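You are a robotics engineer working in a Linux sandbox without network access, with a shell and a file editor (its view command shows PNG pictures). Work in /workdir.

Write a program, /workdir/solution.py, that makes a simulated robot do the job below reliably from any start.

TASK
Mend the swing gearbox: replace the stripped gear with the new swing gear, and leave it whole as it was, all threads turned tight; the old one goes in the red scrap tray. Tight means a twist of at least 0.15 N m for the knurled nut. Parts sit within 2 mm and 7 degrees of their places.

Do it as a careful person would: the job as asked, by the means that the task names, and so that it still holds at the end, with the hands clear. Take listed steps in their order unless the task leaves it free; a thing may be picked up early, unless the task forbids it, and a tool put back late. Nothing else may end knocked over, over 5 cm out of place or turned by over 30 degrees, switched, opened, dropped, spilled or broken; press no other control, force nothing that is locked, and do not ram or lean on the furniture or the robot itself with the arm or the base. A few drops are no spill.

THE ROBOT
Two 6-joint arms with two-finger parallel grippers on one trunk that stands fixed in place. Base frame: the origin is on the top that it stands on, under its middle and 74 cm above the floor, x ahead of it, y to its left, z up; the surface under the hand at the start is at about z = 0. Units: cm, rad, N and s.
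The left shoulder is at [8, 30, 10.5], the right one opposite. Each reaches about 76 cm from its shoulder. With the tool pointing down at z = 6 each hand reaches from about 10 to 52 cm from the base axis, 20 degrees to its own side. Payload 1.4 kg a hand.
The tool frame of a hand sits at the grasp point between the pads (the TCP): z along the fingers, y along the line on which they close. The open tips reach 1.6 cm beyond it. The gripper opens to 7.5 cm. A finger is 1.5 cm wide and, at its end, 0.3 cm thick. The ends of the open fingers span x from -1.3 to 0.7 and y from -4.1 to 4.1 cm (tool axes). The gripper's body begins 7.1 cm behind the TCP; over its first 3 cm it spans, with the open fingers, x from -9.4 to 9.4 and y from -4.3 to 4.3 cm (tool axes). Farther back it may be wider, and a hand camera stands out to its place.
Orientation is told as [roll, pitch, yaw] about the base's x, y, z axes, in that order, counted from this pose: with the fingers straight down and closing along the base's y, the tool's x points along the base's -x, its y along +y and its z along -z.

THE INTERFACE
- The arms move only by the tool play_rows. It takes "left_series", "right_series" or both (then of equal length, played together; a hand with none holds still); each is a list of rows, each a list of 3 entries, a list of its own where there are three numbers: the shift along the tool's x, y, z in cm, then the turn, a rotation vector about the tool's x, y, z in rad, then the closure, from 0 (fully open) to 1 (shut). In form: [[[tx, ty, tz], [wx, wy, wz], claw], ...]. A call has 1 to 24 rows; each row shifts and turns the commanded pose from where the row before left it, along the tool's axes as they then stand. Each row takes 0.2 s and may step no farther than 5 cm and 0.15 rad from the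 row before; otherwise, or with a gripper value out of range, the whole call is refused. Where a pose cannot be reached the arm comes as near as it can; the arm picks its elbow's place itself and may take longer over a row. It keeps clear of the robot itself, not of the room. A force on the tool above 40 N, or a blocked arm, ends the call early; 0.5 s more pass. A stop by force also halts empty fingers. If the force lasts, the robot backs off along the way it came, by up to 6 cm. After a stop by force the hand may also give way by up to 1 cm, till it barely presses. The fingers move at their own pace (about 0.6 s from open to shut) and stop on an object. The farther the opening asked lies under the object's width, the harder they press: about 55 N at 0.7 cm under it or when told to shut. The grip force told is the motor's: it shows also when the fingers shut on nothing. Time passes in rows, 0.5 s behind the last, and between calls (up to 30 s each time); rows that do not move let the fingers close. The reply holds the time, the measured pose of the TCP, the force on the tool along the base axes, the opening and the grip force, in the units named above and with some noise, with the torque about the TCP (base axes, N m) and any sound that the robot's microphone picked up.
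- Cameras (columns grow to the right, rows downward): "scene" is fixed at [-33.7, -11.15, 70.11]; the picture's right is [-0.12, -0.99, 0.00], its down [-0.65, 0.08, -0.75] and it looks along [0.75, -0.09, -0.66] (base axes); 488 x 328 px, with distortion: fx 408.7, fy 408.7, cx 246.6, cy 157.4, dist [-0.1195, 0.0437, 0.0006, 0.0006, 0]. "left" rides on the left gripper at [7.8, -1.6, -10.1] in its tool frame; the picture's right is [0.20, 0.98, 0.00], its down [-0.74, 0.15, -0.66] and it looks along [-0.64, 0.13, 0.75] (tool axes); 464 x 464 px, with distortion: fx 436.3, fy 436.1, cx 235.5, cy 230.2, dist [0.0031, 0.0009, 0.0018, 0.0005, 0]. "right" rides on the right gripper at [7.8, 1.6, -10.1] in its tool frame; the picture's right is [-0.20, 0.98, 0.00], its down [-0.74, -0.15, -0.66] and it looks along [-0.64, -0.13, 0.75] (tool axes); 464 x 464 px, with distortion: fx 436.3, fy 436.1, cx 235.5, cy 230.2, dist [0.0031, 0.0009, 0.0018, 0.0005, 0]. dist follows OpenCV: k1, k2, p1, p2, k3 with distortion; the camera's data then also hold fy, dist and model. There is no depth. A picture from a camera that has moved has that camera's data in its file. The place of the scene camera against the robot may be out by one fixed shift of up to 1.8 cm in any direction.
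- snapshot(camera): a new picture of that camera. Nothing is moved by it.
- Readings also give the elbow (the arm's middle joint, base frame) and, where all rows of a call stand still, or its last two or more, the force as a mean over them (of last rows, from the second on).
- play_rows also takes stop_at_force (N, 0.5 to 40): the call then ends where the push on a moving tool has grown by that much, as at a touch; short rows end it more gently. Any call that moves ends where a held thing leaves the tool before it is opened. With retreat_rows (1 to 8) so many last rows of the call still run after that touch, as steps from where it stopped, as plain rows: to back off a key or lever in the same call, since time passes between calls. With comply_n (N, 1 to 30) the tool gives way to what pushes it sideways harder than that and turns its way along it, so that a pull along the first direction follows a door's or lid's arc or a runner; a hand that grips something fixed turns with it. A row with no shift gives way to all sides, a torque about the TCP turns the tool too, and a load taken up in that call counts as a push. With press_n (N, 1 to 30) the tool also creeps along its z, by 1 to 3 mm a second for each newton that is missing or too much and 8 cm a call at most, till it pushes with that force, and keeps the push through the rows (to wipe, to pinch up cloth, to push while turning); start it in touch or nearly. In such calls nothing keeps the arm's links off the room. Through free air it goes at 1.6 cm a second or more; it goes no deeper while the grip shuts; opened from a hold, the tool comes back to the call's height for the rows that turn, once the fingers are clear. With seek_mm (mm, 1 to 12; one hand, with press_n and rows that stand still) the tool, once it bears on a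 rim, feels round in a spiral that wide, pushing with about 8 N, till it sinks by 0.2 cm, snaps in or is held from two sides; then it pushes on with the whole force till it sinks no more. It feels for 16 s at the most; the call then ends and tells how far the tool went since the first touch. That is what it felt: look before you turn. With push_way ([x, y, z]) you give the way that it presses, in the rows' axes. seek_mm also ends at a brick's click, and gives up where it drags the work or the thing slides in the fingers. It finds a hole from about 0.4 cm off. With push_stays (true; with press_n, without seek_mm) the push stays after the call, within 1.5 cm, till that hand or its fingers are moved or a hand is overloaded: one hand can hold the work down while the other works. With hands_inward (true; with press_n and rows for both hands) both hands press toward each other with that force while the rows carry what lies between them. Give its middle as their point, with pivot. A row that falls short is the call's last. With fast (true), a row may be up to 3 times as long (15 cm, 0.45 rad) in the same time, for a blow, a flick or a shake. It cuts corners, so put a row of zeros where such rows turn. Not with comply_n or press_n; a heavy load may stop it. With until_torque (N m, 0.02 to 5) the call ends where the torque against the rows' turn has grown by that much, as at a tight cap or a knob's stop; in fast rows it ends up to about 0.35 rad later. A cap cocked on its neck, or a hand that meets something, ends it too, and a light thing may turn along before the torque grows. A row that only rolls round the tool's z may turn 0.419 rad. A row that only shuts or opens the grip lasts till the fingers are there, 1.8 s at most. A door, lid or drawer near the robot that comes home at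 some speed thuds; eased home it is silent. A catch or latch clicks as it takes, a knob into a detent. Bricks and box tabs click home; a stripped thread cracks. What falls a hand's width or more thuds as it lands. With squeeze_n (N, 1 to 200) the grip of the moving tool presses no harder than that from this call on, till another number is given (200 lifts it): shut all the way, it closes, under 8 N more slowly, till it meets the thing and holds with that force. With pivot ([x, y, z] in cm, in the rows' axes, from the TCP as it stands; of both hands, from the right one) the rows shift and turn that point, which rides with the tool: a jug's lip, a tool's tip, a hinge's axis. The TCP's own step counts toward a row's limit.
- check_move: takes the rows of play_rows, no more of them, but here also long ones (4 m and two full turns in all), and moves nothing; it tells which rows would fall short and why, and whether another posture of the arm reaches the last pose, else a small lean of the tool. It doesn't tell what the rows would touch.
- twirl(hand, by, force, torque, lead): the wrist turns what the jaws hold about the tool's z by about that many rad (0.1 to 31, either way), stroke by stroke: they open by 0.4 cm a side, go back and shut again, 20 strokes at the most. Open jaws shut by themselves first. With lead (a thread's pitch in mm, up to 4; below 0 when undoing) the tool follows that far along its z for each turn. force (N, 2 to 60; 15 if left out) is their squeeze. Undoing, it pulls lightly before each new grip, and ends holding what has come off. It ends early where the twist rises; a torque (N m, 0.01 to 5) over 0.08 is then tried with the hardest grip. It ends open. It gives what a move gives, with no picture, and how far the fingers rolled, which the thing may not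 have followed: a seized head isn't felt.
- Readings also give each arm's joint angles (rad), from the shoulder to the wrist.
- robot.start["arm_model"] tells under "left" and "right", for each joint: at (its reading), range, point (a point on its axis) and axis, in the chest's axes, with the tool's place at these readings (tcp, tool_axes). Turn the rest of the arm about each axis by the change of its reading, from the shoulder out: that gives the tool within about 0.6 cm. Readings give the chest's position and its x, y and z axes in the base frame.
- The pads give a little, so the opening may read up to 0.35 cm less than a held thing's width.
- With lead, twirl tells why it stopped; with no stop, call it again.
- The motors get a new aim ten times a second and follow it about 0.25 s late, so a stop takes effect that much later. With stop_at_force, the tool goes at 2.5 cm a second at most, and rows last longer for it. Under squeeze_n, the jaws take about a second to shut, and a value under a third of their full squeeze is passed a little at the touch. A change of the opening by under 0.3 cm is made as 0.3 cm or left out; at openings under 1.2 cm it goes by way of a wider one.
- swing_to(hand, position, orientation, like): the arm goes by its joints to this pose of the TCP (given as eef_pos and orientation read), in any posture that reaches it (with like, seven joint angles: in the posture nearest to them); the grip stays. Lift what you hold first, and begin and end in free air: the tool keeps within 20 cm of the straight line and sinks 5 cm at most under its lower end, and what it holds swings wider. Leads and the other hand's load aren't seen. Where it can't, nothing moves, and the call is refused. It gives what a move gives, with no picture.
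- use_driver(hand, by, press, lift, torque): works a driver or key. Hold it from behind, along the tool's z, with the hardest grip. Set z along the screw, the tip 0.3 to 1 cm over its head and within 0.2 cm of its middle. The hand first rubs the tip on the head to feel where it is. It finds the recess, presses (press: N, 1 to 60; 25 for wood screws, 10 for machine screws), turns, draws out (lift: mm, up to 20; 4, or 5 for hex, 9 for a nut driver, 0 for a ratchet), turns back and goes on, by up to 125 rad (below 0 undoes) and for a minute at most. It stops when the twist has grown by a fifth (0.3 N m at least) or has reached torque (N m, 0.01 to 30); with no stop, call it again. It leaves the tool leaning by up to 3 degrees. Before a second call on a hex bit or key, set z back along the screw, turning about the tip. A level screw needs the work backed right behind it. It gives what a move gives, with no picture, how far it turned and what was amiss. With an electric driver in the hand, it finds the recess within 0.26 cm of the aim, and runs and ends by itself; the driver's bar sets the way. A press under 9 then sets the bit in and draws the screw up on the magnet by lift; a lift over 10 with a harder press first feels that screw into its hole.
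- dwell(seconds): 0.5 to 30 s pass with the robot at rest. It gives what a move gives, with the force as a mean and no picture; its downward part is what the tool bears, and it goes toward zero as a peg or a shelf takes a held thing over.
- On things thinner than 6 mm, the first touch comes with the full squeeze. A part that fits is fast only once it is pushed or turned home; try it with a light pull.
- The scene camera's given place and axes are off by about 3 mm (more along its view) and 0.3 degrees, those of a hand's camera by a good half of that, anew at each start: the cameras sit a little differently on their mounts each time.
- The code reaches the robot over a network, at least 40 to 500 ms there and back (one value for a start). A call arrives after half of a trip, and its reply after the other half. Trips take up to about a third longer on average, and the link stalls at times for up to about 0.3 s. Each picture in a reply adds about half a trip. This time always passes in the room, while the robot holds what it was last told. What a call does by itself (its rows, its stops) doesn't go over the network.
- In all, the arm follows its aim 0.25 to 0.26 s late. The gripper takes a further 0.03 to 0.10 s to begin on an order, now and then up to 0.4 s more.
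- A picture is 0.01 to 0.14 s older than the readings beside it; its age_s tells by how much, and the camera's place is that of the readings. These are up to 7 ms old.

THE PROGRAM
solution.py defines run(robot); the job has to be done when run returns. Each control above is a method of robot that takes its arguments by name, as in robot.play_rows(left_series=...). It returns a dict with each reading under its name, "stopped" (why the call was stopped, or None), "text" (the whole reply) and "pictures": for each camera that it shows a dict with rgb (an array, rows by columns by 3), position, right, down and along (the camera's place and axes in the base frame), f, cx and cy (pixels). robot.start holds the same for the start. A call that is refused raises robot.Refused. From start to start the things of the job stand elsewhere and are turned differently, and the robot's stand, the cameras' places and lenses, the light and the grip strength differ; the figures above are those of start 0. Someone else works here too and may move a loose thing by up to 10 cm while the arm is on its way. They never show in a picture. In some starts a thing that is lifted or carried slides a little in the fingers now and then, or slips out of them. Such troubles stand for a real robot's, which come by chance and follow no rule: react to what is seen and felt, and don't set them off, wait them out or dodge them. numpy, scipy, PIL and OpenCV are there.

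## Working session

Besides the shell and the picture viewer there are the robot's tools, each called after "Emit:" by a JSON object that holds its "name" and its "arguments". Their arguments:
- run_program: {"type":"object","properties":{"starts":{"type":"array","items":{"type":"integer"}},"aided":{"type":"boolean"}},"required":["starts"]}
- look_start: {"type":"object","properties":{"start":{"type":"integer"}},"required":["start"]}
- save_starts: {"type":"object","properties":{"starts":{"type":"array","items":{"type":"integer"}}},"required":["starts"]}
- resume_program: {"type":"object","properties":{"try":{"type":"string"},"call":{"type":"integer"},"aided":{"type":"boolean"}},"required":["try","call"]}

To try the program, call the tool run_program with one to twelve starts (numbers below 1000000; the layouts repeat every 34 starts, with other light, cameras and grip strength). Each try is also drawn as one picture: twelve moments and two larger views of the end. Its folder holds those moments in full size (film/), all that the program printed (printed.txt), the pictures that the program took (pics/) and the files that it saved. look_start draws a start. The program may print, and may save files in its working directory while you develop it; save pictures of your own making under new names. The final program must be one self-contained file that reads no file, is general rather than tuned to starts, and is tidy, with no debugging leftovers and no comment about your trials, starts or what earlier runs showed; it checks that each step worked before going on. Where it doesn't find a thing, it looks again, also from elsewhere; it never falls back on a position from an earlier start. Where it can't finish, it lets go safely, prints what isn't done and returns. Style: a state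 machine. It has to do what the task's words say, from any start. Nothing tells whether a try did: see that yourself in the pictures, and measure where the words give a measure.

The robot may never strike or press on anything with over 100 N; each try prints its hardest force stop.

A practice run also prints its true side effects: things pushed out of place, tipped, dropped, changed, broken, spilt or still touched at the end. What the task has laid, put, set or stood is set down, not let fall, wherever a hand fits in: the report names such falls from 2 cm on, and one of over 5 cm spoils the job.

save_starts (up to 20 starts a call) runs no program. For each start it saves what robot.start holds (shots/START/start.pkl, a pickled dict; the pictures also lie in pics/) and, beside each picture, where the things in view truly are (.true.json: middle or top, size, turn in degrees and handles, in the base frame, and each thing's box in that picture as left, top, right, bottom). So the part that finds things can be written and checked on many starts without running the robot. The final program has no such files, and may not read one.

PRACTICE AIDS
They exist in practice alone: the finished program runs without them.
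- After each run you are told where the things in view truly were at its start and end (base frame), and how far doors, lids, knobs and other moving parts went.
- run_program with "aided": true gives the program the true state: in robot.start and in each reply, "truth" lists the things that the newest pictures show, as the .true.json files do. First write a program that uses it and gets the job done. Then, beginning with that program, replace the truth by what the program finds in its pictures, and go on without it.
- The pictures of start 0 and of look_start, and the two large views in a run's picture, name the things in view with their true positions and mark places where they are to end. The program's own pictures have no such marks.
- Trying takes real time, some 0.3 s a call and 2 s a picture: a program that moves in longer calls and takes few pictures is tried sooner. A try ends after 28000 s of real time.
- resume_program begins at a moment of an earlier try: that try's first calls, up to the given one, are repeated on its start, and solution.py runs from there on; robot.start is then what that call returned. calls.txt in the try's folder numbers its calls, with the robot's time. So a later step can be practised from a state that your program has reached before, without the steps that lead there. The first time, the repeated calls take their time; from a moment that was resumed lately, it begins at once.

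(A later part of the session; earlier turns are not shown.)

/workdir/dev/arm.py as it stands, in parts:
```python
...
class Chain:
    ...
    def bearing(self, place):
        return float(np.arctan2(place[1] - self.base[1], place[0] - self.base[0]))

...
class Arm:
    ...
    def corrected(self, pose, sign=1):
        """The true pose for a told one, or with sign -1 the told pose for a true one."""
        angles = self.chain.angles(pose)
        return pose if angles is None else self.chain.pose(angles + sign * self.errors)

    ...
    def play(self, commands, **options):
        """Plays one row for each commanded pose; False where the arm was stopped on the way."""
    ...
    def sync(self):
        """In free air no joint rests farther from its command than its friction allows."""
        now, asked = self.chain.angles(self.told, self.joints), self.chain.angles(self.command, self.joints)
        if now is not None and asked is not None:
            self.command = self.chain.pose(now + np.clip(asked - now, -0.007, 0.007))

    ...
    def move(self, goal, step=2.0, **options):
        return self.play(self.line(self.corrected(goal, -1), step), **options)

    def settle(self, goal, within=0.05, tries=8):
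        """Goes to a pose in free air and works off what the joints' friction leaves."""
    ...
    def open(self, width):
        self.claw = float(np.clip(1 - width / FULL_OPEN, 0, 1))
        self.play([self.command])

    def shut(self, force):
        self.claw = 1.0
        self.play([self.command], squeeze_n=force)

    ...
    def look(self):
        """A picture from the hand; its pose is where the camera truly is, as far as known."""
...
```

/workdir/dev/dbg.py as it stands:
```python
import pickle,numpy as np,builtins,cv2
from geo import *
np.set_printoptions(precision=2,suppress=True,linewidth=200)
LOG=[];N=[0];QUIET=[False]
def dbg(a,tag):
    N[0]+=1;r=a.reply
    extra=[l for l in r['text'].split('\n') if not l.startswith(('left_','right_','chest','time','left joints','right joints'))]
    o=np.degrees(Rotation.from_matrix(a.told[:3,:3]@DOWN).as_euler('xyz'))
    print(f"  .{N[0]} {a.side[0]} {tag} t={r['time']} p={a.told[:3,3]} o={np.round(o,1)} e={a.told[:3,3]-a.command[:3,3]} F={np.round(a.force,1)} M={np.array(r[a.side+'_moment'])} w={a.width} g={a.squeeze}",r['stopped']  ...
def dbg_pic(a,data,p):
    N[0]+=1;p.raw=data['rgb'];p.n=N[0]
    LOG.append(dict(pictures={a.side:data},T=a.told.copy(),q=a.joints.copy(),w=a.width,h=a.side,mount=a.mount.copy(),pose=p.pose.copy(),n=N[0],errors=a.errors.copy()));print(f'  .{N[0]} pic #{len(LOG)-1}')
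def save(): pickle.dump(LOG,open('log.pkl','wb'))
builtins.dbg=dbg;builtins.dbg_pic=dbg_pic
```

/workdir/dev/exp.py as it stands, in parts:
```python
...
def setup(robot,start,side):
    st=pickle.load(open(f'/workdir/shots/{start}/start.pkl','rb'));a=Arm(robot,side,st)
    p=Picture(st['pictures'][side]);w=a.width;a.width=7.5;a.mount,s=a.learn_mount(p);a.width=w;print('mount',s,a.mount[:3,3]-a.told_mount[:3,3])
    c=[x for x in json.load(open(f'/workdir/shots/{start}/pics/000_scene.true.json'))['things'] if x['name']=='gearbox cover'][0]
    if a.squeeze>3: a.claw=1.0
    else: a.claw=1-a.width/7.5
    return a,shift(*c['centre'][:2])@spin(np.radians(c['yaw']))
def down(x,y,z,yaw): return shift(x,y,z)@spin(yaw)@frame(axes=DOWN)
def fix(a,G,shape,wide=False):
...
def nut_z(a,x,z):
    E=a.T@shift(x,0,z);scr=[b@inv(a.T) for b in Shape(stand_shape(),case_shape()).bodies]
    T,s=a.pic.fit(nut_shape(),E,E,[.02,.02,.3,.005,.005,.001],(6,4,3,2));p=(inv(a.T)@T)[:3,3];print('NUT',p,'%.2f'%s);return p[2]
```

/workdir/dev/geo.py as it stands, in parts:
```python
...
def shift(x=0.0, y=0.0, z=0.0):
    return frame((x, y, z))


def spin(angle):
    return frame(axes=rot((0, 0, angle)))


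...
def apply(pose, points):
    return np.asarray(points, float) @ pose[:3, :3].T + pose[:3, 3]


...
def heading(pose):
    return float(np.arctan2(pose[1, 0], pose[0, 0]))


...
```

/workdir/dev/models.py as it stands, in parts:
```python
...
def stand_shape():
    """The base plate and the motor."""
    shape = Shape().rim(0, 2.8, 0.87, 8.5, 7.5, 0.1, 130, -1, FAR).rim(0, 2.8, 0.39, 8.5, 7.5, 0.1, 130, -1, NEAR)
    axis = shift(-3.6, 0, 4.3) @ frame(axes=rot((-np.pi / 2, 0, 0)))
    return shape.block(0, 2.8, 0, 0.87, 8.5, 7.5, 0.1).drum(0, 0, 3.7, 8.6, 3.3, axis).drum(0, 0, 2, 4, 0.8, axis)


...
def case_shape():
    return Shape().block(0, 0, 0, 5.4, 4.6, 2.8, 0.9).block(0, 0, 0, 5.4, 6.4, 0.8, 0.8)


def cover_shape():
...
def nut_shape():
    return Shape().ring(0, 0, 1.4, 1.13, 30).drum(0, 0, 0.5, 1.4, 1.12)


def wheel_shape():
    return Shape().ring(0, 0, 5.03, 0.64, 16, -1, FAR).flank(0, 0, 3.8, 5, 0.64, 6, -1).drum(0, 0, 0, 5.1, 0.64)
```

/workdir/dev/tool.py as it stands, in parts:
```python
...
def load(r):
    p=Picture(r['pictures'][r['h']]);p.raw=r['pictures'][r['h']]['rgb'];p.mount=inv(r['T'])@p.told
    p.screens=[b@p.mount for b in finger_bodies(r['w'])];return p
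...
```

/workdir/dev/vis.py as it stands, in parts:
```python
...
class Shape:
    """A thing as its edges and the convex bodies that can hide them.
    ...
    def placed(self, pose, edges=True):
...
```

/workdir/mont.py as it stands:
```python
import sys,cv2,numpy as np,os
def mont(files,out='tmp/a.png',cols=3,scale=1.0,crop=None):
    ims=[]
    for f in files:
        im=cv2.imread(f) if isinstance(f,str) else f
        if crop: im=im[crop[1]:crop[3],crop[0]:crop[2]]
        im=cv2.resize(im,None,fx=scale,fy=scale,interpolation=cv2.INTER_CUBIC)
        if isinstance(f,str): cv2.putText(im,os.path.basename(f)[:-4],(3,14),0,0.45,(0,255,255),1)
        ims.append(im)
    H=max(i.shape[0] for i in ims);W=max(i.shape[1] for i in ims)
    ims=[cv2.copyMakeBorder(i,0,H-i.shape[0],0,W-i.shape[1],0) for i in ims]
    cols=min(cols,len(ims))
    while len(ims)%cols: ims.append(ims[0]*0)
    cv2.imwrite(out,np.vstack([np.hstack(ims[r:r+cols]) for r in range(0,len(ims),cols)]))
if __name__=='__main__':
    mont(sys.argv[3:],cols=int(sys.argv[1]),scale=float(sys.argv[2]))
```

View /workdir/start0/pics/000_scene.png

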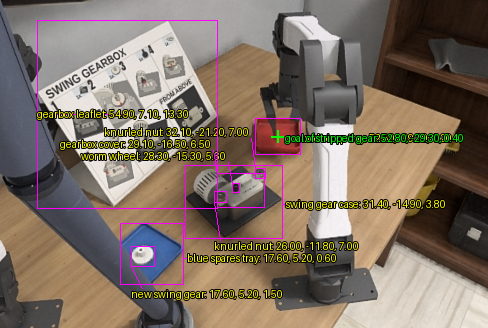

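```bash
cd /workdir && ls runs/009_start0 runs/009_start0/pics | head -40; tail -5 runs/009_start0/calls.txt; tail -12 runs/009_start0/printed.txt; python3 -c "
import json
for t in json.load(open('shots/0/pics/000_scene.true.json'))['things']: print(t)"
```

```text
runs/009_start0:
calls.txt
film
film.png
log.pkl
pics
printed.txt
solution.py

runs/009_start0/pics:
192_right.json
192_right.png
195_right.json
195_right.png
200_right.json
200_right.png
206_right.json
206_right.png
212_right.json
212_right.png
219_right.json
219_right.png
227_right.json
227_right.png
232_right.json
232_right.png
239_right.json
239_right.png
245_right.json
245_right.png
251_right.json
251_right.png
253_right.json
253_right.png
212 318.6 s play_rows
213 319.9 s play_rows
214 320.2 s snapshot
215 321.5 s play_rows
216 321.7 s snapshot
fix 0.94 [-0.12 -0.05  0.  ] [-0.3   0.08 -0.21] tool in G [5.71 0.02 8.84]
NUT [ 5.6  -0.    6.73] 0.76
  .50 r play 1  t=311.7 p=[ 32.13 -21.39   8.75] o=[ -1.8   0.4 -52.6] e=[-0.02 -0.08 -0.02] F=[-1.7 -0.4 -1.1] M=[-0.01  0.01 -0.03] w=3.24 g=0.1 
  .51 r play 1 {'squeeze_n': 20} t=313.4 p=[ 32.23 -21.42   8.73] o=[ -1.5   0.6 -52.8] e=[ 0.08 -0.11 -0.04] F=[0.3 0.2 0.4] M=[-0.03 -0.01  0.01] w=2.15 g=16.7 
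  .52 r play 22  t=318.6 p=[ 32.26 -21.38   8.73] o=[  1.5  -0.2 118.6] e=[ 0.12 -0.07 -0.08] F=[3.2 2.1 1.7] M=[-0.02 -0.02 -0.07] w=2.15 g=16.8 
  .53 r play 2  t=319.9 p=[ 32.19 -21.42   9.09] o=[  1.8  -0.3 118.9] e=[ 0.05 -0.11 -0.22] F=[-4.1 -1.9 -1.4] M=[-0.02 -0.04 -0.07] w=2.15 g=16.4 
  .54 pic #10
fix 0.88 [ 0.24  0.01 -0.11] [ 0.19 -0.07 -0.09] tool in G [ 5.49 -0.    9.3 ]
NUT [ 5.6  -0.    7.18] 0.79
RISE 0.35999999999999943
  .55 r play 2  t=321.5 p=[ 32.08 -21.51  11.2 ] o=[  2.2  -0.3 119. ] e=[-0.11 -0.09 -0.39] F=[-1.2 -0.6 -0.6] M=[ 0.04 -0.03 -0.03] w=2.15 g=16.6 
  .56 pic #11
{'name': 'swing gear case', 'centre': [31.4, -14.9, 3.8], 'size': [17.0, 15.0, 7.6], 'yaw': -57.0, 'tilt': 0, 'foot_top_z': [0.0, 7.6], 'box': [185, 165, 282, 238]}
{'name': 'new swing gear', 'centre': [17.6, 5.2, 1.5], 'size': [4.4, 4.4, 2.2], 'yaw': -41.0, 'tilt': 0, 'foot_top_z': [0.4, 2.6], 'box': [131, 246, 154, 266]}
{'name': 'worm wheel', 'centre': [28.3, -15.3, 5.6], 'size': [3.4, 3.4, 5.2], 'yaw': -57.0, 'tilt': 0, 'foot_top_z': [3.0, 8.2], 'box': [232, 183, 239, 192]}
{'name': 'gearbox cover', 'centre': [29.1, -16.5, 6.5], 'size': [12.8, 5.6, 2.1], 'yaw': -57.0, 'tilt': 0, 'foot_top_z': [5.4, 7.5], 'box': [217, 173, 264, 207]}
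{'name': 'knurled nut', 'centre': [26.0, -11.8, 7.0], 'size': [2.3, 2.2, 1.4], 'yaw': -57.0, 'tilt': 0, 'foot_top_z': [6.3, 7.7], 'box': [214, 191, 226, 202]}
{'name': 'knurled nut', 'centre': [32.1, -21.2, 7.0], 'size': [2.3, 2.2, 1.4], 'yaw': -57.0, 'tilt': 0, 'foot_top_z': [6.3, 7.7], 'box': [255, 168, 265, 178]}
{'name': 'scrap', 'top': [52.8, -29.3, 0.4], 'size': [12.4, 11.4], 'yaw': -10.0}
{'name': 'red scrap tray', 'centre': [52.8, -29.3, 1.2], 'size': [13.0, 12.0, 2.4], 'yaw': -10.0, 'tilt': 0, 'foot_top_z': [0.0, 2.4], 'box': [255, 118, 300, 154]}
{'name': 'gearbox leaflet', 'centre': [54.9, 7.1, 13.3], 'size': [42.0, 19.3, 26.5], 'yaw': -39.0, 'tilt': 0, 'foot_top_z': [0.0, 26.5], 'box': [37, 20, 217, 208]}
{'name': 'blue spares tray', 'centre': [17.6, 5.2, 0.6], 'size': [13.0, 12.0, 1.2], 'yaw': -41.0, 'tilt': 0, 'foot_top_z': [0.0, 1.2], 'box': [120, 223, 183, 284]}
```

```bash
cd /workdir && cat > solution.py <<'EOF'
import sys;sys.path.insert(0,'/workdir/dev')
from exp import *
import dbg as D
def roll(a,angle,rise=0.0,per=0.28):
    count=int(np.ceil(abs(angle)/per));start=a.corrected(a.command)
    return a.play([a.corrected(shift(z=rise*k/count)@start@spin(-angle*k/count),-1) for k in range(1,count+1)],fast=True)
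def run(robot):
  try:
    a,G=setup(robot,0,'right')
    sh=Shape(stand_shape(),case_shape(),cover_shape().placed(shift(z=5.4)),nut_shape().placed(shift(-5.6,0,6.3),False),wheel_shape().placed(shift(-1.4,0,3)))
    # first nut to the table
    a.move(down(24,-28,11.5,0.1));a.move(down(24,-28,3.2,0.1));a.sync()
    for k in range(6):
        a.play([shift(z=-0.25)@a.command])
    a.open(3.4);a.move(down(24,-28,6,0.1));a.look();a.move(down(24,-28,12,0.1));a.look()
    b=a.chain.bearing(apply(G,[-5.6,0,0]))-heading(G)
    y0=b-1.85
    a.settle(G@down(-5.6,0,11.5,y0),0.1,2);G=fix(a,G,sh,True)
    a.settle(G@down(-5.6,0,10,y0),0.1,2);G=fix(a,G,sh)
    z=6.3
    for k in range(14):
        a.settle(G@down(-5.6,0,z+2.15,y0),0.1,2)
        if k%3==0:
            G=fix(a,G,sh);z=nut_z(a,-5.6,z);a.settle(G@down(-5.6,0,z+2.15,y0),0.1,2)
        a.shut(40 if k==0 else 20)
        roll(a,3.7,0.047);z+=0.047
        if k>=8:
            z0=a.told[2,3];c=a.command.copy()
            a.play([shift(z=0.25)@c,shift(z=0.5)@c])
            print('RISE',a.told[2,3]-z0)
            if a.told[2,3]-z0>0.2: break
            a.play([c])
        a.open(3.2)
        roll(a,-3.7,0,0.42)
    a.move(shift(z=2.5)@a.pose);a.look()
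    a.move(down(21,-24,11.5,0.3));a.move(down(21,-24,3.2,0.3));a.sync()
    for k in range(6):
        a.play([shift(z=-0.25)@a.command])
    a.open(3.4);a.move(down(21,-24,12,0.3))
    sh=Shape(stand_shape(),case_shape(),cover_shape().placed(shift(z=5.4)),wheel_shape().placed(shift(-1.4,0,3)))
    a.settle(G@down(1.6,0,12,0),0.1,2);G=fix(a,G,sh,True)
  finally: save()
EOF
```

```text
(no output)
```

Emit:
{"name": "resume_program", "arguments": {"try": "runs/009_start0", "call": 216}}

```text
start 0: the program ran to its end; ended at 496 s after 115 calls; force stops 0; side effects: none; picture: runs/010_start0/film.png
truly, at the start (base frame, cm): swing gear case middle [31.4, -14.9, 3.8], turned -57.0 degrees; new swing gear middle [17.6, 5.2, 1.5], turned -41.0 degrees; worm wheel middle [28.3, -15.3, 5.6], turned -57.0 degrees; gearbox cover middle [29.1, -16.5, 6.5], turned -57.0 degrees; knurled nut middle [26.0, -11.8, 7.0], turned -57.0 degrees; knurled nut middle [32.1, -21.2, 7.0], turned -57.0 degrees; scrap top [52.8, -29.3, 0.4], turned -10.0 degrees; red scrap tray middle [52.8, -29.3, 1.2], turned -10.0 degrees; gearbox leaflet middle [54.9, 7.1, 13.3], turned -39.0 degrees; blue spares tray middle [17.6, 5.2, 0.6], turned -41.0 degrees
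truly, at the end (base frame, cm): swing gear case middle [31.4, -15.0, 3.8], turned -57.0 degrees; new swing gear middle [17.6, 5.2, 1.5], turned -41.0 degrees; worm wheel middle [28.3, -15.3, 5.6], turned -57.0 degrees; gearbox cover middle [29.0, -16.5, 6.5], turned -57.0 degrees; knurled nut middle [21.1, -23.8, 0.7], turned -26.0 degrees; knurled nut middle [24.2, -28.0, 0.7], turned 38.0 degrees; scrap top [52.8, -29.3, 0.4], turned -10.0 degrees; red scrap tray middle [52.8, -29.3, 1.2], turned -10.0 degrees; gearbox leaflet middle [54.9, 7.1, 13.3], turned -39.0 degrees; blue spares tray middle [17.6, 5.2, 0.6], turned -41.0 degrees
4 g=0.1 
  .98 r play 1 {'squeeze_n': 20} t=469.4 p=[ 26.15 -12.16   8.88] o=[ -2.1  -0.3 -63.7] e=[ 0.05 -0.14 -0.15] F=[ 0.4 -0.   0. ] M=[ 0.03 -0.14 -0.04] w=2.17 g=16.6 
  .99 r play 14 {'fast': True} t=472.9 p=[ 26.21 -12.06   8.95] o=[  1.6  -0.4 148.1] e=[ 0.11 -0.04 -0.13] F=[2.2 2.  1.3] M=[-0.02  0.03 -0.04] w=2.17 g=16.1 
  .100 r play 2  t=474.0 p=[ 26.16 -12.13   9.21] o=[  1.6  -0.5 148. ] e=[ 0.06 -0.11 -0.37] F=[ 0.7  0.7 -0.8] M=[ 0.02 -0.01 -0.02] w=2.17 g=16.4 
RISE 0.26000000000000156
  .101 r play 2  t=475.1 p=[ 26.11 -12.21  11.48] o=[  2.   -0.5 148.1] e=[-0.05 -0.08 -0.23] F=[-0.9  0.  -2. ] M=[ 0.05 -0.01  0.05] w=2.17 g=16.4 
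  .102 pic #8
  .103 r play 18  t=479.8 p=[ 21.21 -23.96  11.45] o=[ 0.1  0.  17.2] e=[ 0.21  0.04 -0.05] F=[0.3 0.7 0.6] M=[-0.03  0.    0.04] w=2.17 g=15.8 
  .104 r play 5  t=481.7 p=[ 21.17 -23.89   3.16] o=[ 0.2 -0.1 17.1] e=[ 0.17  0.11 -0.04] F=[0.5 0.1 1.4] M=[0.   0.03 0.07] w=2.17 g=16.1 
  .105 r play 1  t=482.6 p=[ 21.06 -23.95   2.93] o=[ 0.1  0.  17. ] e=[ 0.06  0.05 -0.02] F=[ 0.1 -0.2  0. ] M=[-0.02 -0.02 -0.02] w=2.17 g=16.7 
  .106 r play 1  t=483.5 p=[ 21.08 -23.99   2.69] o=[ 0.1  0.  17. ] e=[ 0.08  0.01 -0.01] F=[0.3 0.4 0.8] M=[ 0.    0.01 -0.02] w=2.17 g=16.3 
  .107 r play 1  t=484.4 p=[ 20.97 -24.02   2.45] o=[ 0.1  0.  17. ] e=[-0.03 -0.02  0.  ] F=[ 0.3 -0.4 -0.2] M=[ 0.    0.   -0.04] w=2.17 g=16.3 
  .108 r play 1  t=485.3 p=[ 21.08 -23.99   2.19] o=[ 0.1  0.  17. ] e=[ 0.08  0.01 -0.01] F=[-0.8 -0.1  1.1] M=[ 0.02  0.01 -0.02] w=2.17 g=16.0 
  .109 r play 1  t=486.3 p=[ 21.09 -24.     2.18] o=[ 0.2  0.  17. ] e=[0.09 0.   0.23] F=[0.7 1.8 4.1] M=[-0.03  0.   -0.04] w=2.17 g=16.3 
  .110 r play 1  t=487.7 p=[ 21.1  -23.96   2.15] o=[ 0.2  0.  17. ] e=[0.1  0.04 0.45] F=[1.2 0.9 6. ] M=[-0.04  0.01 -0.04] w=2.17 g=15.6 
  .111 r play 1  t=489.5 p=[ 21.13 -23.94   2.18] o=[ 0.1 -0.1 17. ] e=[0.13 0.06 0.48] F=[ 0.  -0.2 -0.2] M=[ 0.02 -0.01  0.01] w=3.38 g=0.2 
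  .112 r play 6  t=491.4 p=[ 20.88 -24.09  11.79] o=[ 0.1  0.2 17. ] e=[-0.12 -0.09 -0.21] F=[-1.1  0.1 -1.3] M=[ 0.01 -0.03 -0.03] w=3.38 g=0.0 
  .113 r play 10  t=494.1 p=[ 30.16 -18.17  11.83] o=[ -1.9   0.  -57. ] e=[ 0.02 -0.14 -0.07] F=[2.8 0.2 1.7] M=[0.03 0.02 0.04] w=3.38 g=0.1 
  .114 r play 1  t=495.1 p=[ 30.14 -18.05  11.82] o=[ -2.    0.1 -57. ] e=[ 0.02 -0.13 -0.13] F=[-0.4 -1.2  0.5] M=[-0.01  0.02  0.01] w=3.38 g=0.0 
  .115 pic #9
fix 0.92 [-0.26 -0.05 -0.01] [0.12 0.12 0.31] tool in G [ 1.86  0.06 11.93]
```

```bash
cd /workdir && sed -n 1,75p runs/010_start0/printed.txt | cut -c1-175; python3 mont.py 5 0.65 runs/010_start0/pics/*_right.png; ls runs/010_start0/pics | grep png
```

```text
mount 0.8599279634697096 [ 0.01 -0.08  0.22]
  .1 r play 16  t=325.8 p=[ 24.22 -27.99  11.74] o=[ 0.3 -0.5  5.6] e=[0.22 0.01 0.24] F=[-2.1  0.4 -2.4] M=[-0.02 -0.01 -0.02] w=2.15 g=16.6 
  .2 r play 5  t=327.5 p=[ 24.28 -27.99   3.58] o=[ 0.2 -0.6  5.6] e=[0.28 0.01 0.38] F=[-0.3  0.   0.8] M=[0.02 0.05 0.03] w=2.15 g=16.6 
  .3 r play 1  t=328.4 p=[ 24.25 -28.01   3.23] o=[ 0.2 -0.5  5.5] e=[ 0.07 -0.03  0.15] F=[-0.8 -0.8  1.1] M=[0.   0.03 0.03] w=2.15 g=16.1 
  .4 r play 1  t=329.4 p=[ 24.2  -28.03   3.03] o=[ 0.2 -0.5  5.5] e=[ 0.02 -0.05  0.2 ] F=[-0.3  0.4  0.1] M=[-0.02 -0.02  0.03] w=2.15 g=16.4 
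  .5 r play 1  t=330.3 p=[ 24.19 -28.01   2.76] o=[ 0.2 -0.5  5.5] e=[ 0.01 -0.03  0.18] F=[ 0.2  0.3 -0.2] M=[-0.01  0.01  0.  ] w=2.15 g=15.8 
  .6 r play 1  t=331.2 p=[ 24.22 -28.04   2.52] o=[ 0.2 -0.4  5.5] e=[ 0.04 -0.06  0.19] F=[ 0.4 -0.3  0.6] M=[-0.03 -0.02 -0.01] w=2.15 g=16.8 
  .7 r play 1  t=332.1 p=[ 24.18 -28.01   2.2 ] o=[ 0.2 -0.5  5.5] e=[ 0.   -0.03  0.12] F=[0.8 0.5 0.1] M=[-0.02  0.02 -0.01] w=2.15 g=16.8 
  .8 r play 1  t=333.1 p=[ 24.17 -27.99   2.03] o=[ 0.2 -0.5  5.5] e=[-0.01 -0.01  0.2 ] F=[-0.1 -0.6  1.9] M=[ 0.04 -0.02  0.  ] w=2.15 g=15.7 
  .9 r play 1  t=334.0 p=[ 24.22 -28.01   2.  ] o=[ 0.2 -0.7  5.4] e=[ 0.04 -0.03  0.17] F=[ 0.5 -0.4  0.7] M=[-0.06 -0.02  0.  ] w=3.44 g=0.0 
  .10 r play 3  t=335.3 p=[ 23.95 -28.12   5.95] o=[0.2 0.2 5.3] e=[-0.05 -0.12 -0.05] F=[-2.5  0.1 -2.2] M=[ 0.02 -0.01 -0.05] w=3.44 g=0.0 
  .11 pic #0
  .12 r play 4  t=337.2 p=[ 23.83 -28.05  11.92] o=[0.2 0.1 5.5] e=[-0.17 -0.05 -0.08] F=[-2.2 -1.6 -2.2] M=[0.03 0.   0.07] w=3.44 g=0.1 
  .13 pic #1
  .14 r play 11  t=340.4 p=[ 26.06 -11.92  11.47] o=[  0.    0.2 -64.2] e=[ 0.01 -0.12 -0.03] F=[-3.2 -2.  -3. ] M=[-0.03 -0.03  0.09] w=3.44 g=0.0 
  .15 r play 1  t=341.4 p=[ 26.04 -11.82  11.39] o=[ -0.1   0.1 -63.9] e=[-0.   -0.11 -0.13] F=[-0.6 -0.2 -1.6] M=[-0.01  0.    0.  ] w=3.44 g=0.0 
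  .16 r play 1  t=342.3 p=[ 26.14 -11.74  11.59] o=[  0.3  -0.1 -63.7] e=[ 0.12 -0.03  0.01] F=[ 2.6 -0.2  2.3] M=[-0.04  0.05  0.05] w=3.44 g=0.1 
  .17 pic #2
fix 0.76 [ 0.22 -0.37 -0.09] [-1.64 -0.04  0.26] tool in G [-5.82  0.17 11.7 ]
  .18 r play 2  t=344.1 p=[ 26.15 -12.    10.19] o=[ -1.2  -0.2 -63.9] e=[0.07 0.04 0.29] F=[-2.1 -0.1 -0.2] M=[-0.03 -0.04  0.  ] w=3.44 g=0.0 
  .19 r play 1  t=345.1 p=[ 26.17 -12.03   9.89] o=[ -1.4  -0.2 -63.9] e=[0.15 0.05 0.22] F=[2.  1.8 1.3] M=[-0.03  0.03 -0.02] w=3.44 g=0.0 
  .20 pic #3
fix 0.83 [0.08 0.12 0.08] [ 0.    0.05 -0.21] tool in G [-5.65 -0.05  9.91]
  .21 r play 1  t=346.4 p=[ 26.36 -11.94   8.64] o=[ -1.4  -0.1 -63.9] e=[0.16 0.12 0.21] F=[0.3 0.8 1.4] M=[ 0.    0.02 -0.01] w=3.44 g=0.1 
  .22 r play 1  t=347.4 p=[ 26.18 -12.09   8.38] o=[ -1.7  -0.2 -63.9] e=[0.04 0.03 0.05] F=[ 0.8  1.1 -0.6] M=[ 0.01 -0.03  0.01] w=3.44 g=0.0 
  .23 pic #4
fix 0.76 [ 0.06 -0.14 -0.15] [-0.1  -0.12  0.19] tool in G [-5.63  0.11  8.56]
NUT [-5.6   0.    6.34] 0.59
  .24 r play 1  t=348.7 p=[ 26.12 -12.08   8.34] o=[ -1.7  -0.2 -63.7] e=[0.02 0.1  0.02] F=[2.1 1.5 0.8] M=[-0.03  0.01  0.02] w=3.44 g=0.0 
  .25 r play 1  t=349.6 p=[ 26.14 -12.26   8.27] o=[ -1.8  -0.2 -63.7] e=[ 0.05 -0.   -0.03] F=[ 0.6  1.3 -0.2] M=[-0.02  0.01 -0.01] w=3.44 g=0.1 
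  .26 r play 1  t=350.5 p=[ 26.08 -12.2    8.29] o=[ -1.8  -0.2 -63.3] e=[ 0.02 -0.01 -0.04] F=[ 1.2  0.  -0.8] M=[ 0.01 -0.03  0.  ] w=3.44 g=0.1 
  .27 r play 1 {'squeeze_n': 40} t=352.4 p=[ 26.15 -12.19   8.28] o=[ -1.4  -0.4 -63.4] e=[ 0.09 -0.   -0.05] F=[1.9 0.6 0.8] M=[-0.06  0.06  0.05] w=2.15 g=33.5 
  .28 r play 14 {'fast': True} t=355.9 p=[ 26.18 -12.15   8.37] o=[  1.4  -0.9 148.4] e=[ 0.12  0.04 -0.01] F=[-1.4 -2.1 -0.2] M=[ 0.2  -0.07 -0.06] w=2.11 g=30.7 
  .29 r play 1  t=357.0 p=[ 26.13 -12.13   8.36] o=[  1.5  -0.9 148.4] e=[ 0.07  0.06 -0.02] F=[-0.8 -1.  -0.3] M=[0.05 0.01 0.01] w=3.21 g=0.0 
  .30 r play 9 {'fast': True} t=359.5 p=[ 26.14 -12.16   8.36] o=[ -1.5  -0.2 -63. ] e=[ 0.08  0.03 -0.02] F=[1.6 1.4 1.3] M=[-0.03  0.04  0.05] w=3.21 g=0.0 
  .31 r play 1  t=360.5 p=[ 26.13 -12.13   8.35] o=[ -1.6  -0.3 -63.2] e=[ 0.03  0.05 -0.01] F=[ 0.  -0.2  0.2] M=[0.01 0.   0.02] w=3.21 g=0.0 
  .32 r play 1 {'squeeze_n': 20} t=362.2 p=[ 26.16 -12.16   8.32] o=[ -1.5  -0.3 -63.6] e=[ 0.06  0.02 -0.04] F=[0.6 0.9 0.2] M=[-0.16  0.13 -0.04] w=2.15 g=16.1 
  .33 r play 14 {'fast': True} t=365.8 p=[ 26.2  -12.12   8.39] o=[  1.   -0.7 148.1] e=[ 0.1   0.06 -0.02] F=[-0.6 -1.9 -0.1] M=[ 0.02  0.06 -0.03] w=2.15 g=16.9 
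  .34 r play 1  t=366.9 p=[ 26.18 -12.11   8.39] o=[  1.   -0.7 148. ] e=[ 0.08  0.07 -0.02] F=[ 0.  -0.5  0.1] M=[ 0.02  0.   -0.03] w=3.24 g=0.0 
  .35 r play 9 {'fast': True} t=369.5 p=[ 26.14 -12.11   8.34] o=[ -1.7   0.  -63.4] e=[ 0.04  0.07 -0.07] F=[1.3 1.7 1.7] M=[-0.01 -0.02  0.07] w=3.24 g=0.1 
  .36 r play 1  t=370.4 p=[ 26.13 -12.12   8.34] o=[ -1.7  -0.1 -63.3] e=[ 0.02  0.06 -0.07] F=[0.7 0.6 0. ] M=[ 0.01 -0.03  0.  ] w=3.24 g=0.1 
  .37 r play 1 {'squeeze_n': 20} t=372.1 p=[ 26.14 -12.14   8.32] o=[ -1.6  -0.1 -63.4] e=[ 0.03  0.04 -0.09] F=[0.3 0.6 0.5] M=[-0.07  0.01 -0.08] w=2.17 g=16.4 
  .38 r play 14 {'fast': True} t=376.1 p=[ 26.24 -12.14   8.36] o=[  1.2  -0.8 148. ] e=[ 0.13  0.04 -0.1 ] F=[0.7 1.3 2.2] M=[-0.06  0.02 -0.04] w=2.15 g=15.8 
  .39 r play 1  t=377.3 p=[ 26.22 -12.15   8.37] o=[  1.3  -0.6 148.2] e=[ 0.11  0.03 -0.09] F=[-0.2 -0.2  0.3] M=[0.01 0.   0.01] w=3.24 g=0.1 
  .40 r play 9 {'fast': True} t=379.8 p=[ 26.16 -12.16   8.21] o=[ -1.8  -0.1 -63.5] e=[ 0.05  0.02 -0.25] F=[-2.5 -1.3 -0.5] M=[ 0.01 -0.06  0.04] w=3.24 g=0.1 
  .41 r play 1  t=380.7 p=[ 26.14 -12.16   8.2 ] o=[ -1.9  -0.1 -63.4] e=[ 0.03  0.01 -0.26] F=[0.3 0.4 0. ] M=[-0.01  0.    0.02] w=3.24 g=0.0 
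  .42 r play 1  t=381.6 p=[ 26.08 -12.16   8.42] o=[ -1.5  -0.3 -63.7] e=[-0.02  0.01 -0.24] F=[ 0.3 -0.2 -0.8] M=[ 0.05 -0.06  0.04] w=3.24 g=0.0 
  .43 pic #5
fix 0.79 [-0.14  0.02  0.05] [-0.12  0.05  0.01] tool in G [-5.49 -0.05  8.54]
NUT [-5.6   0.    6.49] 0.60
  .44 r play 1  t=383.0 p=[ 26.03 -12.14   8.4 ] o=[ -1.8  -0.1 -63.7] e=[-0.03 -0.1  -0.12] F=[-0.9 -0.5 -1. ] M=[-0.01  0.03 -0.02] w=3.24 g=0.0 
  .45 r play 1  t=383.9 p=[ 26.1  -12.06   8.53] o=[ -2.1  -0.5 -63.6] e=[ 0.07 -0.06 -0.03] F=[-2.5 -1.7 -1.2] M=[0.03 0.01 0.08] w=3.24 g=0.0 
  .46 r play 1 {'squeeze_n': 20} t=385.6 p=[ 26.15 -12.12   8.52] o=[ -2.   -0.5 -63.8] e=[ 0.12 -0.12 -0.04] F=[-0.   0.  -0.1] M=[-0.05  0.03  0.03] w=2.17 g=16.2 
  .47 r play 14 {'fast': True} t=389.2 p=[ 26.25 -12.14   8.59] o=[  1.7  -0.5 148. ] e=[ 0.22 -0.14 -0.02] F=[0.8 1.7 1.3] M=[ 0.1  -0.02 -0.07] w=2.16 g=16.5 
  .48 r play 1  t=390.1 p=[ 26.18 -12.18   8.57] o=[  2.   -0.6 148.3] e=[ 0.15 -0.18 -0.04] F=[-0.6 -0.8 -0.9] M=[-0.03 -0.07 -0.02] w=3.17 g=0.0 
  .49 r play 9 {'fast': True} t=392.7 p=[ 26.16 -12.01   8.5 ] o=[ -1.8  -0.3 -63.5] e=[ 0.13 -0.01 -0.11] F=[3.6 2.  1.5] M=[-0.07  0.01  0.03] w=3.17 g=0.1 
  .50 r play 1  t=393.6 p=[ 26.09 -12.01   8.5 ] o=[ -1.9  -0.4 -63.5] e=[ 0.03  0.03 -0.07] F=[ 0.  -0.3  0.6] M=[ 0.    0.02 -0.01] w=3.17 g=0.1 
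  .51 r play 1 {'squeeze_n': 20} t=395.4 p=[ 26.1  -12.04   8.51] o=[ -1.9  -0.1 -63.7] e=[ 0.04  0.   -0.06] F=[-0.1  0.3  0.2] M=[0.01 0.02 0.01] w=2.19 g=16.5 
  .52 r play 14 {'fast': True} t=398.9 p=[ 26.34 -12.17   8.57] o=[  1.3  -0.5 147.9] e=[ 0.28 -0.13 -0.04] F=[2.8 2.  2.8] M=[-0.03  0.09 -0.04] w=2.19 g=15.9 
  .53 r play 1  t=400.0 p=[ 26.25 -12.22   8.56] o=[  1.6  -0.4 148.2] e=[ 0.19 -0.18 -0.05] F=[ 0.1 -0.3  0.4] M=[ 0.01 -0.02 -0.03] w=3.19 g=0.0 
  .54 r play 9 {'fast': True} t=402.6 p=[ 26.17 -12.07   8.54] o=[ -1.6  -0.1 -63.4] e=[ 0.11 -0.03 -0.07] F=[2.  1.1 1.5] M=[-0.05  0.03  0.05] w=3.19 g=0.0 
  .55 r play 1  t=403.5 p=[ 26.12 -12.07   8.5 ] o=[ -1.7  -0.1 -63.5] e=[ 0.05 -0.03 -0.11] F=[0.8 0.5 0. ] M=[ 0.01 -0.01  0.04] w=3.19 g=0.1 
  .56 r play 1  t=404.4 p=[ 26.07 -12.03   8.52] o=[ -1.7  -0.1 -63.5] e=[ 0.02 -0.03 -0.19] F=[0.4 1.2 0.1] M=[-0.01  0.02  0.03] w=3.19 g=0.1 
  .57 r play 1 {'squeeze_n': 20} t=405.9 p=[ 26.07 -12.05   8.57] o=[ -1.7  -0.5 -63.7] e=[ 0.   -0.06 -0.03] F=[ 0.2 -0.1  0.1] M=[ 0.01 -0.01  0.04] w=2.21 g=16.3 
  .58 r play 14 {'fast': True} t=409.4 p=[ 26.18 -12.09   8.66] o=[  1.8  -0.4 148.1] e=[ 0.11 -0.1   0.02] F=[-0.1 -2.5 -0.4] M=[ 0.06  0.02 -0.06] w=2.21 g=16.5 
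  .59 r play 1  t=410.4 p=[ 26.15 -12.09   8.65] o=[  1.8  -0.6 148.1] e=[ 0.08 -0.1   0.01] F=[0.4 0.5 0.2] M=[ 0.   -0.01 -0.02] w=3.21 g=0.0 
  .60 r play 9 {'fast': True} t=412.9 p=[ 26.12 -11.93   8.56] o=[ -2.   -0.2 -63.5] e=[ 0.05  0.06 -0.08] F=[3.1 2.6 0.9] M=[-0.06  0.03  0.04] w=3.21 g=0.0 
  .61 r play 1  t=413.8 p=[ 26.12 -11.98   8.55] o=[ -2.   -0.2 -63.6] e=[ 0.05  0.06 -0.11] F=[ 0.3  0.1 -0.8] M=[ 0.02 -0.01  0.02] w=3.21 g=0.1 
  .62 r play 1  t=414.8 p=[ 26.13 -12.02   8.59] o=[ -1.8  -0.2 -63.7] e=[ 0.11  0.07 -0.16] F=[-0.9  0.8 -0.5] M=[ 0.01 -0.04 -0.03] w=3.21 g=0.1 
  .63 pic #6
fix 0.79 [ 0.07  0.04 -0.02] [ 0.07  0.13 -0.21] tool in G [-5.68  0.02  8.71]
NUT [-5.6  -0.    6.66] 0.61
  .64 r play 1  t=416.1 p=[ 26.19 -12.12   8.59] o=[ -1.8  -0.2 -63.8] e=[ 0.03 -0.02 -0.1 ] F=[-0.6  0.1 -0.4] M=[0.04 0.01 0.01] w=3.21 g=0.0 
  .65 r play 1  t=417.0 p=[ 26.14 -12.11   8.61] o=[ -2.   -0.2 -63.7] e=[ 0.01 -0.03 -0.16] F=[-1.3  0.3 -0.2] M=[ 0.03 -0.02  0.03] w=3.21 g=0.0 
  .66 r play 1 {'squeeze_n': 20} t=418.7 p=[ 26.17 -12.12   8.63] o=[ -1.9  -0.1 -63.8] e=[ 0.04 -0.04 -0.14] F=[0.  0.3 0.2] M=[ 0.    0.   -0.02] w=2.21 g=16.5 
255_right.png
266_right.png
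269_right.png
273_right.png
276_right.png
279_right.png
301_right.png
322_right.png
348_right.png
364_right.png
378_right.png
```

View /workdir/tmp/a.png

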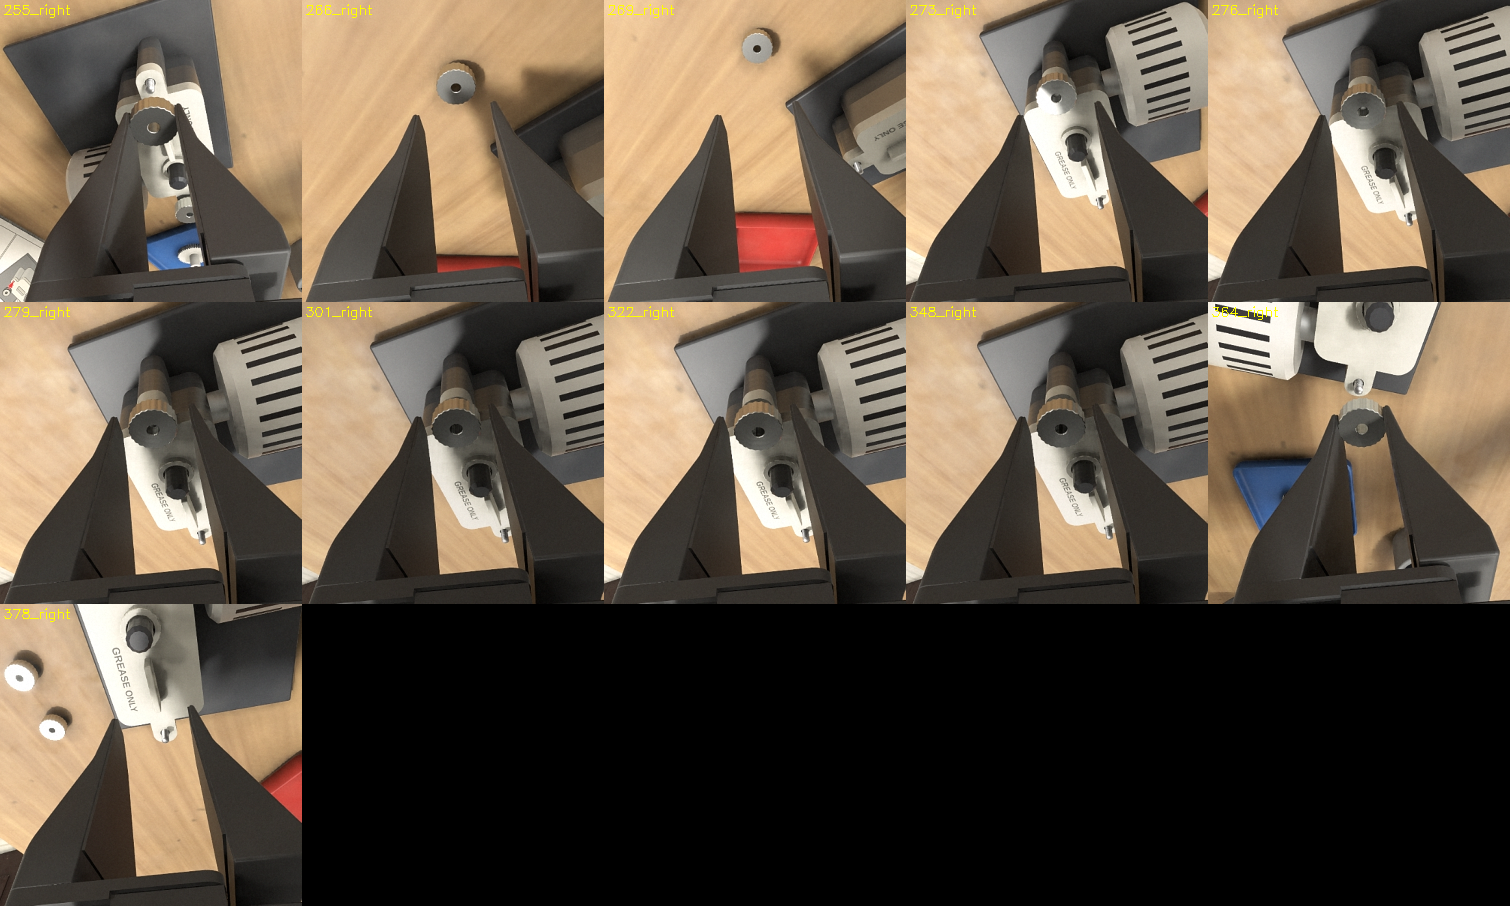

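```bash
cd /workdir && cat >> dev/exp.py <<'EOF'
def roll(a,angle,rise=0.0,per=0.28):
    count=int(np.ceil(abs(angle)/per));start=a.corrected(a.command)
    return a.play([a.corrected(shift(z=rise*k/count)@start@spin(-angle*k/count),-1) for k in range(1,count+1)],fast=True)
def lower(a,most,step=0.25,lag=0.3):
    a.sync();e0=a.told[2,3]-a.command[2,3]
    for k in range(int(most/step)):
        a.play([shift(z=-step)@a.command])
        if a.told[2,3]-a.command[2,3]-e0>lag: return True
    return False
EOF
cat > solution.py <<'EOF'
import sys;sys.path.insert(0,'/workdir/dev')
from exp import *
def run(robot):
  try:
    a,G=setup(robot,0,'right')
    sh=Shape(stand_shape(),case_shape(),cover_shape().placed(shift(z=5.4)),wheel_shape().placed(shift(-1.4,0,3)))
    G=fix(a,G,sh,True)
    a.open(2.0)
    a.settle(G@down(1.2,0,10,0),0.1,2);G=fix(a,G,sh)
    a.settle(G@down(1.2,0,8.05,0),0.07,3);G=fix(a,G,sh);a.settle(G@down(1.2,0,8.05,0),0.07,3)
    a.shut(40);a.look()
    a.move(shift(z=1)@a.corrected(a.command),0.5);a.look()
    a.move(shift(z=3.5)@a.corrected(a.command),0.5);a.look()
    P=down(33,-31,12.5,-0.6);a.move(P);a.look();a.move(shift(z=-9)@P);lower(a,2)
    a.open(2.5);a.look();a.move(shift(z=-7)@P);a.look();a.move(shift(z=-3)@P);a.look();a.move(P);a.open(7.5);a.look()
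    for x,y,z,yaw in [(0,0,12,0),(3,0,12,0),(3,0,14,0),(0,0,11,0.8),(0,1.5,12,1.57),(0,4,12,1.57),(-1,1,12,2.3),(-2,0,12,3.1),(-5,0,12,3.1)]:
        a.move(G@down(x,y,z,yaw));a.look()
  finally: save()
EOF
```

```text
(no output)
```

Emit:
{"name": "resume_program", "arguments": {"try": "runs/010_start0", "call": 331}}

```text
start 0: the program ran to its end; ended at 545 s after 51 calls; force stops 0; side effects: none; picture: runs/011_start0/film.png
truly, at the start (base frame, cm): swing gear case middle [31.4, -14.9, 3.8], turned -57.0 degrees; new swing gear middle [17.6, 5.2, 1.5], turned -41.0 degrees; worm wheel middle [28.3, -15.3, 5.6], turned -57.0 degrees; gearbox cover middle [29.1, -16.5, 6.5], turned -57.0 degrees; knurled nut middle [26.0, -11.8, 7.0], turned -57.0 degrees; knurled nut middle [32.1, -21.2, 7.0], turned -57.0 degrees; scrap top [52.8, -29.3, 0.4], turned -10.0 degrees; red scrap tray middle [52.8, -29.3, 1.2], turned -10.0 degrees; gearbox leaflet middle [54.9, 7.1, 13.3], turned -39.0 degrees; blue spares tray middle [17.6, 5.2, 0.6], turned -41.0 degrees
truly, at the end (base frame, cm): swing gear case middle [31.4, -15.0, 3.8], turned -57.0 degrees; new swing gear middle [17.6, 5.2, 1.5], turned -41.0 degrees; worm wheel middle [28.3, -15.3, 5.6], turned -57.0 degrees; gearbox cover middle [32.3, -30.2, 1.6], turned -33.0 degrees; knurled nut middle [21.1, -23.8, 0.7], turned -26.0 degrees; knurled nut middle [24.2, -28.0, 0.7], turned 38.0 degrees; stripped gear middle [29.9, -17.8, 4.1], turned -57.0 degrees; scrap top [52.8, -29.3, 0.4], turned -10.0 degrees; blue spares tray middle [17.6, 5.2, 0.6], turned -41.0 degrees; gearbox leaflet middle [54.9, 7.1, 13.3], turned -39.0 degrees; red scrap tray middle [52.8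, -29.3, 1.2], turned -10.0 degrees
.23 r play 1  t=518.3 p=[ 33.08 -30.91   3.59] o=[  0.   -0.1 -34.4] e=[0.08 0.09 0.34] F=[ 1.4 -1.4  3.2] M=[0.1  0.1  0.01] w=0.32 g=33.5 
  .24 r play 1  t=519.2 p=[ 33.09 -30.87   3.55] o=[  0.1  -0.1 -34.3] e=[0.09 0.13 0.55] F=[ 1.  -0.5  5.4] M=[ 0.19  0.14 -0.01] w=0.32 g=33.6 
  .25 r play 1  t=520.8 p=[ 32.96 -30.87   3.56] o=[ -0.1   0.1 -34.3] e=[-0.04  0.13  0.56] F=[-1.3  0.2 -0.2] M=[-0.03  0.02 -0.01] w=2.5 g=0.0 
  .26 pic #7
  .27 r play 2  t=522.2 p=[ 32.86 -30.87   5.26] o=[ -0.1   0.3 -34.4] e=[-0.14  0.13 -0.24] F=[ 0.6 -0.2 -0.9] M=[ 0.02 -0.04 -0.03] w=2.5 g=0.0 
  .28 pic #8
  .29 r play 3  t=523.9 p=[ 32.97 -30.93   9.18] o=[ -0.2   0.4 -34.4] e=[-0.03  0.07 -0.32] F=[-0.3  0.  -1.5] M=[-0.02 -0.04 -0.01] w=2.5 g=0.1 
  .30 pic #9
  .31 r play 2  t=525.4 p=[ 32.95 -30.85  12.2 ] o=[ -0.2   0.5 -34.3] e=[-0.05  0.15 -0.3 ] F=[-0.1  0.2 -2.3] M=[-0.02 -0.09 -0.02] w=2.5 g=0.0 
  .32 r play 1  t=526.7 p=[ 32.98 -30.82  12.19] o=[ -0.2   0.4 -34.3] e=[-0.02  0.18 -0.31] F=[ 0.3 -0.2 -0.2] M=[ 0.   -0.03 -0.01] w=7.5 g=0.1 
  .33 pic #10
  .34 r play 8  t=529.4 p=[ 29.42 -16.49  11.85] o=[ -1.8   0.5 -56.7] e=[ 0.23  0.07 -0.04] F=[ 3.5 -0.2  0.7] M=[-0.07  0.04  0.05] w=7.5 g=0.2 
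  .35 pic #11
  .36 r play 2  t=530.8 p=[ 30.82 -18.94  11.73] o=[ -1.8   0.5 -56.7] e=[-0.02  0.12 -0.15] F=[-0.1 -0.3 -0.2] M=[ 0.    0.   -0.04] w=7.5 g=0.1 
  .37 pic #12
  .38 r play 1  t=532.0 p=[ 30.91 -19.02  13.72] o=[ -1.7   0.5 -56.7] e=[ 0.02  0.02 -0.16] F=[-2.2 -0.7 -1.7] M=[ 0.04  0.   -0.02] w=7.5 g=0.0 
  .39 pic #13
  .40 r play 7  t=534.5 p=[ 29.23 -16.5   10.93] o=[ -1.    1.4 -10.8] e=[0.07 0.07 0.03] F=[2.5 0.8 1.5] M=[ 0.01  0.03 -0.04] w=7.5 g=0.0 
  .41 pic #14
  .42 r play 6  t=536.8 p=[ 30.51 -15.69  11.79] o=[ 0.4  1.7 33.3] e=[ 0.07  0.04 -0.06] F=[3.  1.1 1.1] M=[-0.06  0.04 -0.02] w=7.5 g=0.1 
  .43 pic #15
  .44 r play 2  t=538.3 p=[ 32.66 -14.39  11.69] o=[ 0.4  1.6 33.2] e=[ 0.13 -0.03 -0.08] F=[-2.1 -1.7 -1.4] M=[ 0.   -0.02  0.01] w=7.5 g=0.2 
  .45 pic #16
  .46 r play 6  t=540.5 p=[ 29.48 -15.17  11.83] o=[ 1.6  1.1 74.9] e=[ 0.    0.   -0.04] F=[-2.  -2.6 -2.1] M=[ 0.07 -0.03  0.  ] w=7.5 g=0.0 
  .47 pic #17
  .48 r play 7  t=543.0 p=[ 28.22 -14.82  11.83] o=[  1.8  -0.2 120.7] e=[ 0.13  0.06 -0.07] F=[ 0.3 -0.4 -0.1] M=[0.   0.02 0.  ] w=7.5 g=0.1 
  .49 pic #18
  .50 r play 2  t=544.4 p=[ 26.51 -12.38  11.88] o=[  1.8  -0.1 120.9] e=[ 0.06 -0.01 -0.04] F=[0.7 0.7 0.1] M=[ 0.01 -0.02  0.07] w=7.5 g=0.1 
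  .51 pic #19
```

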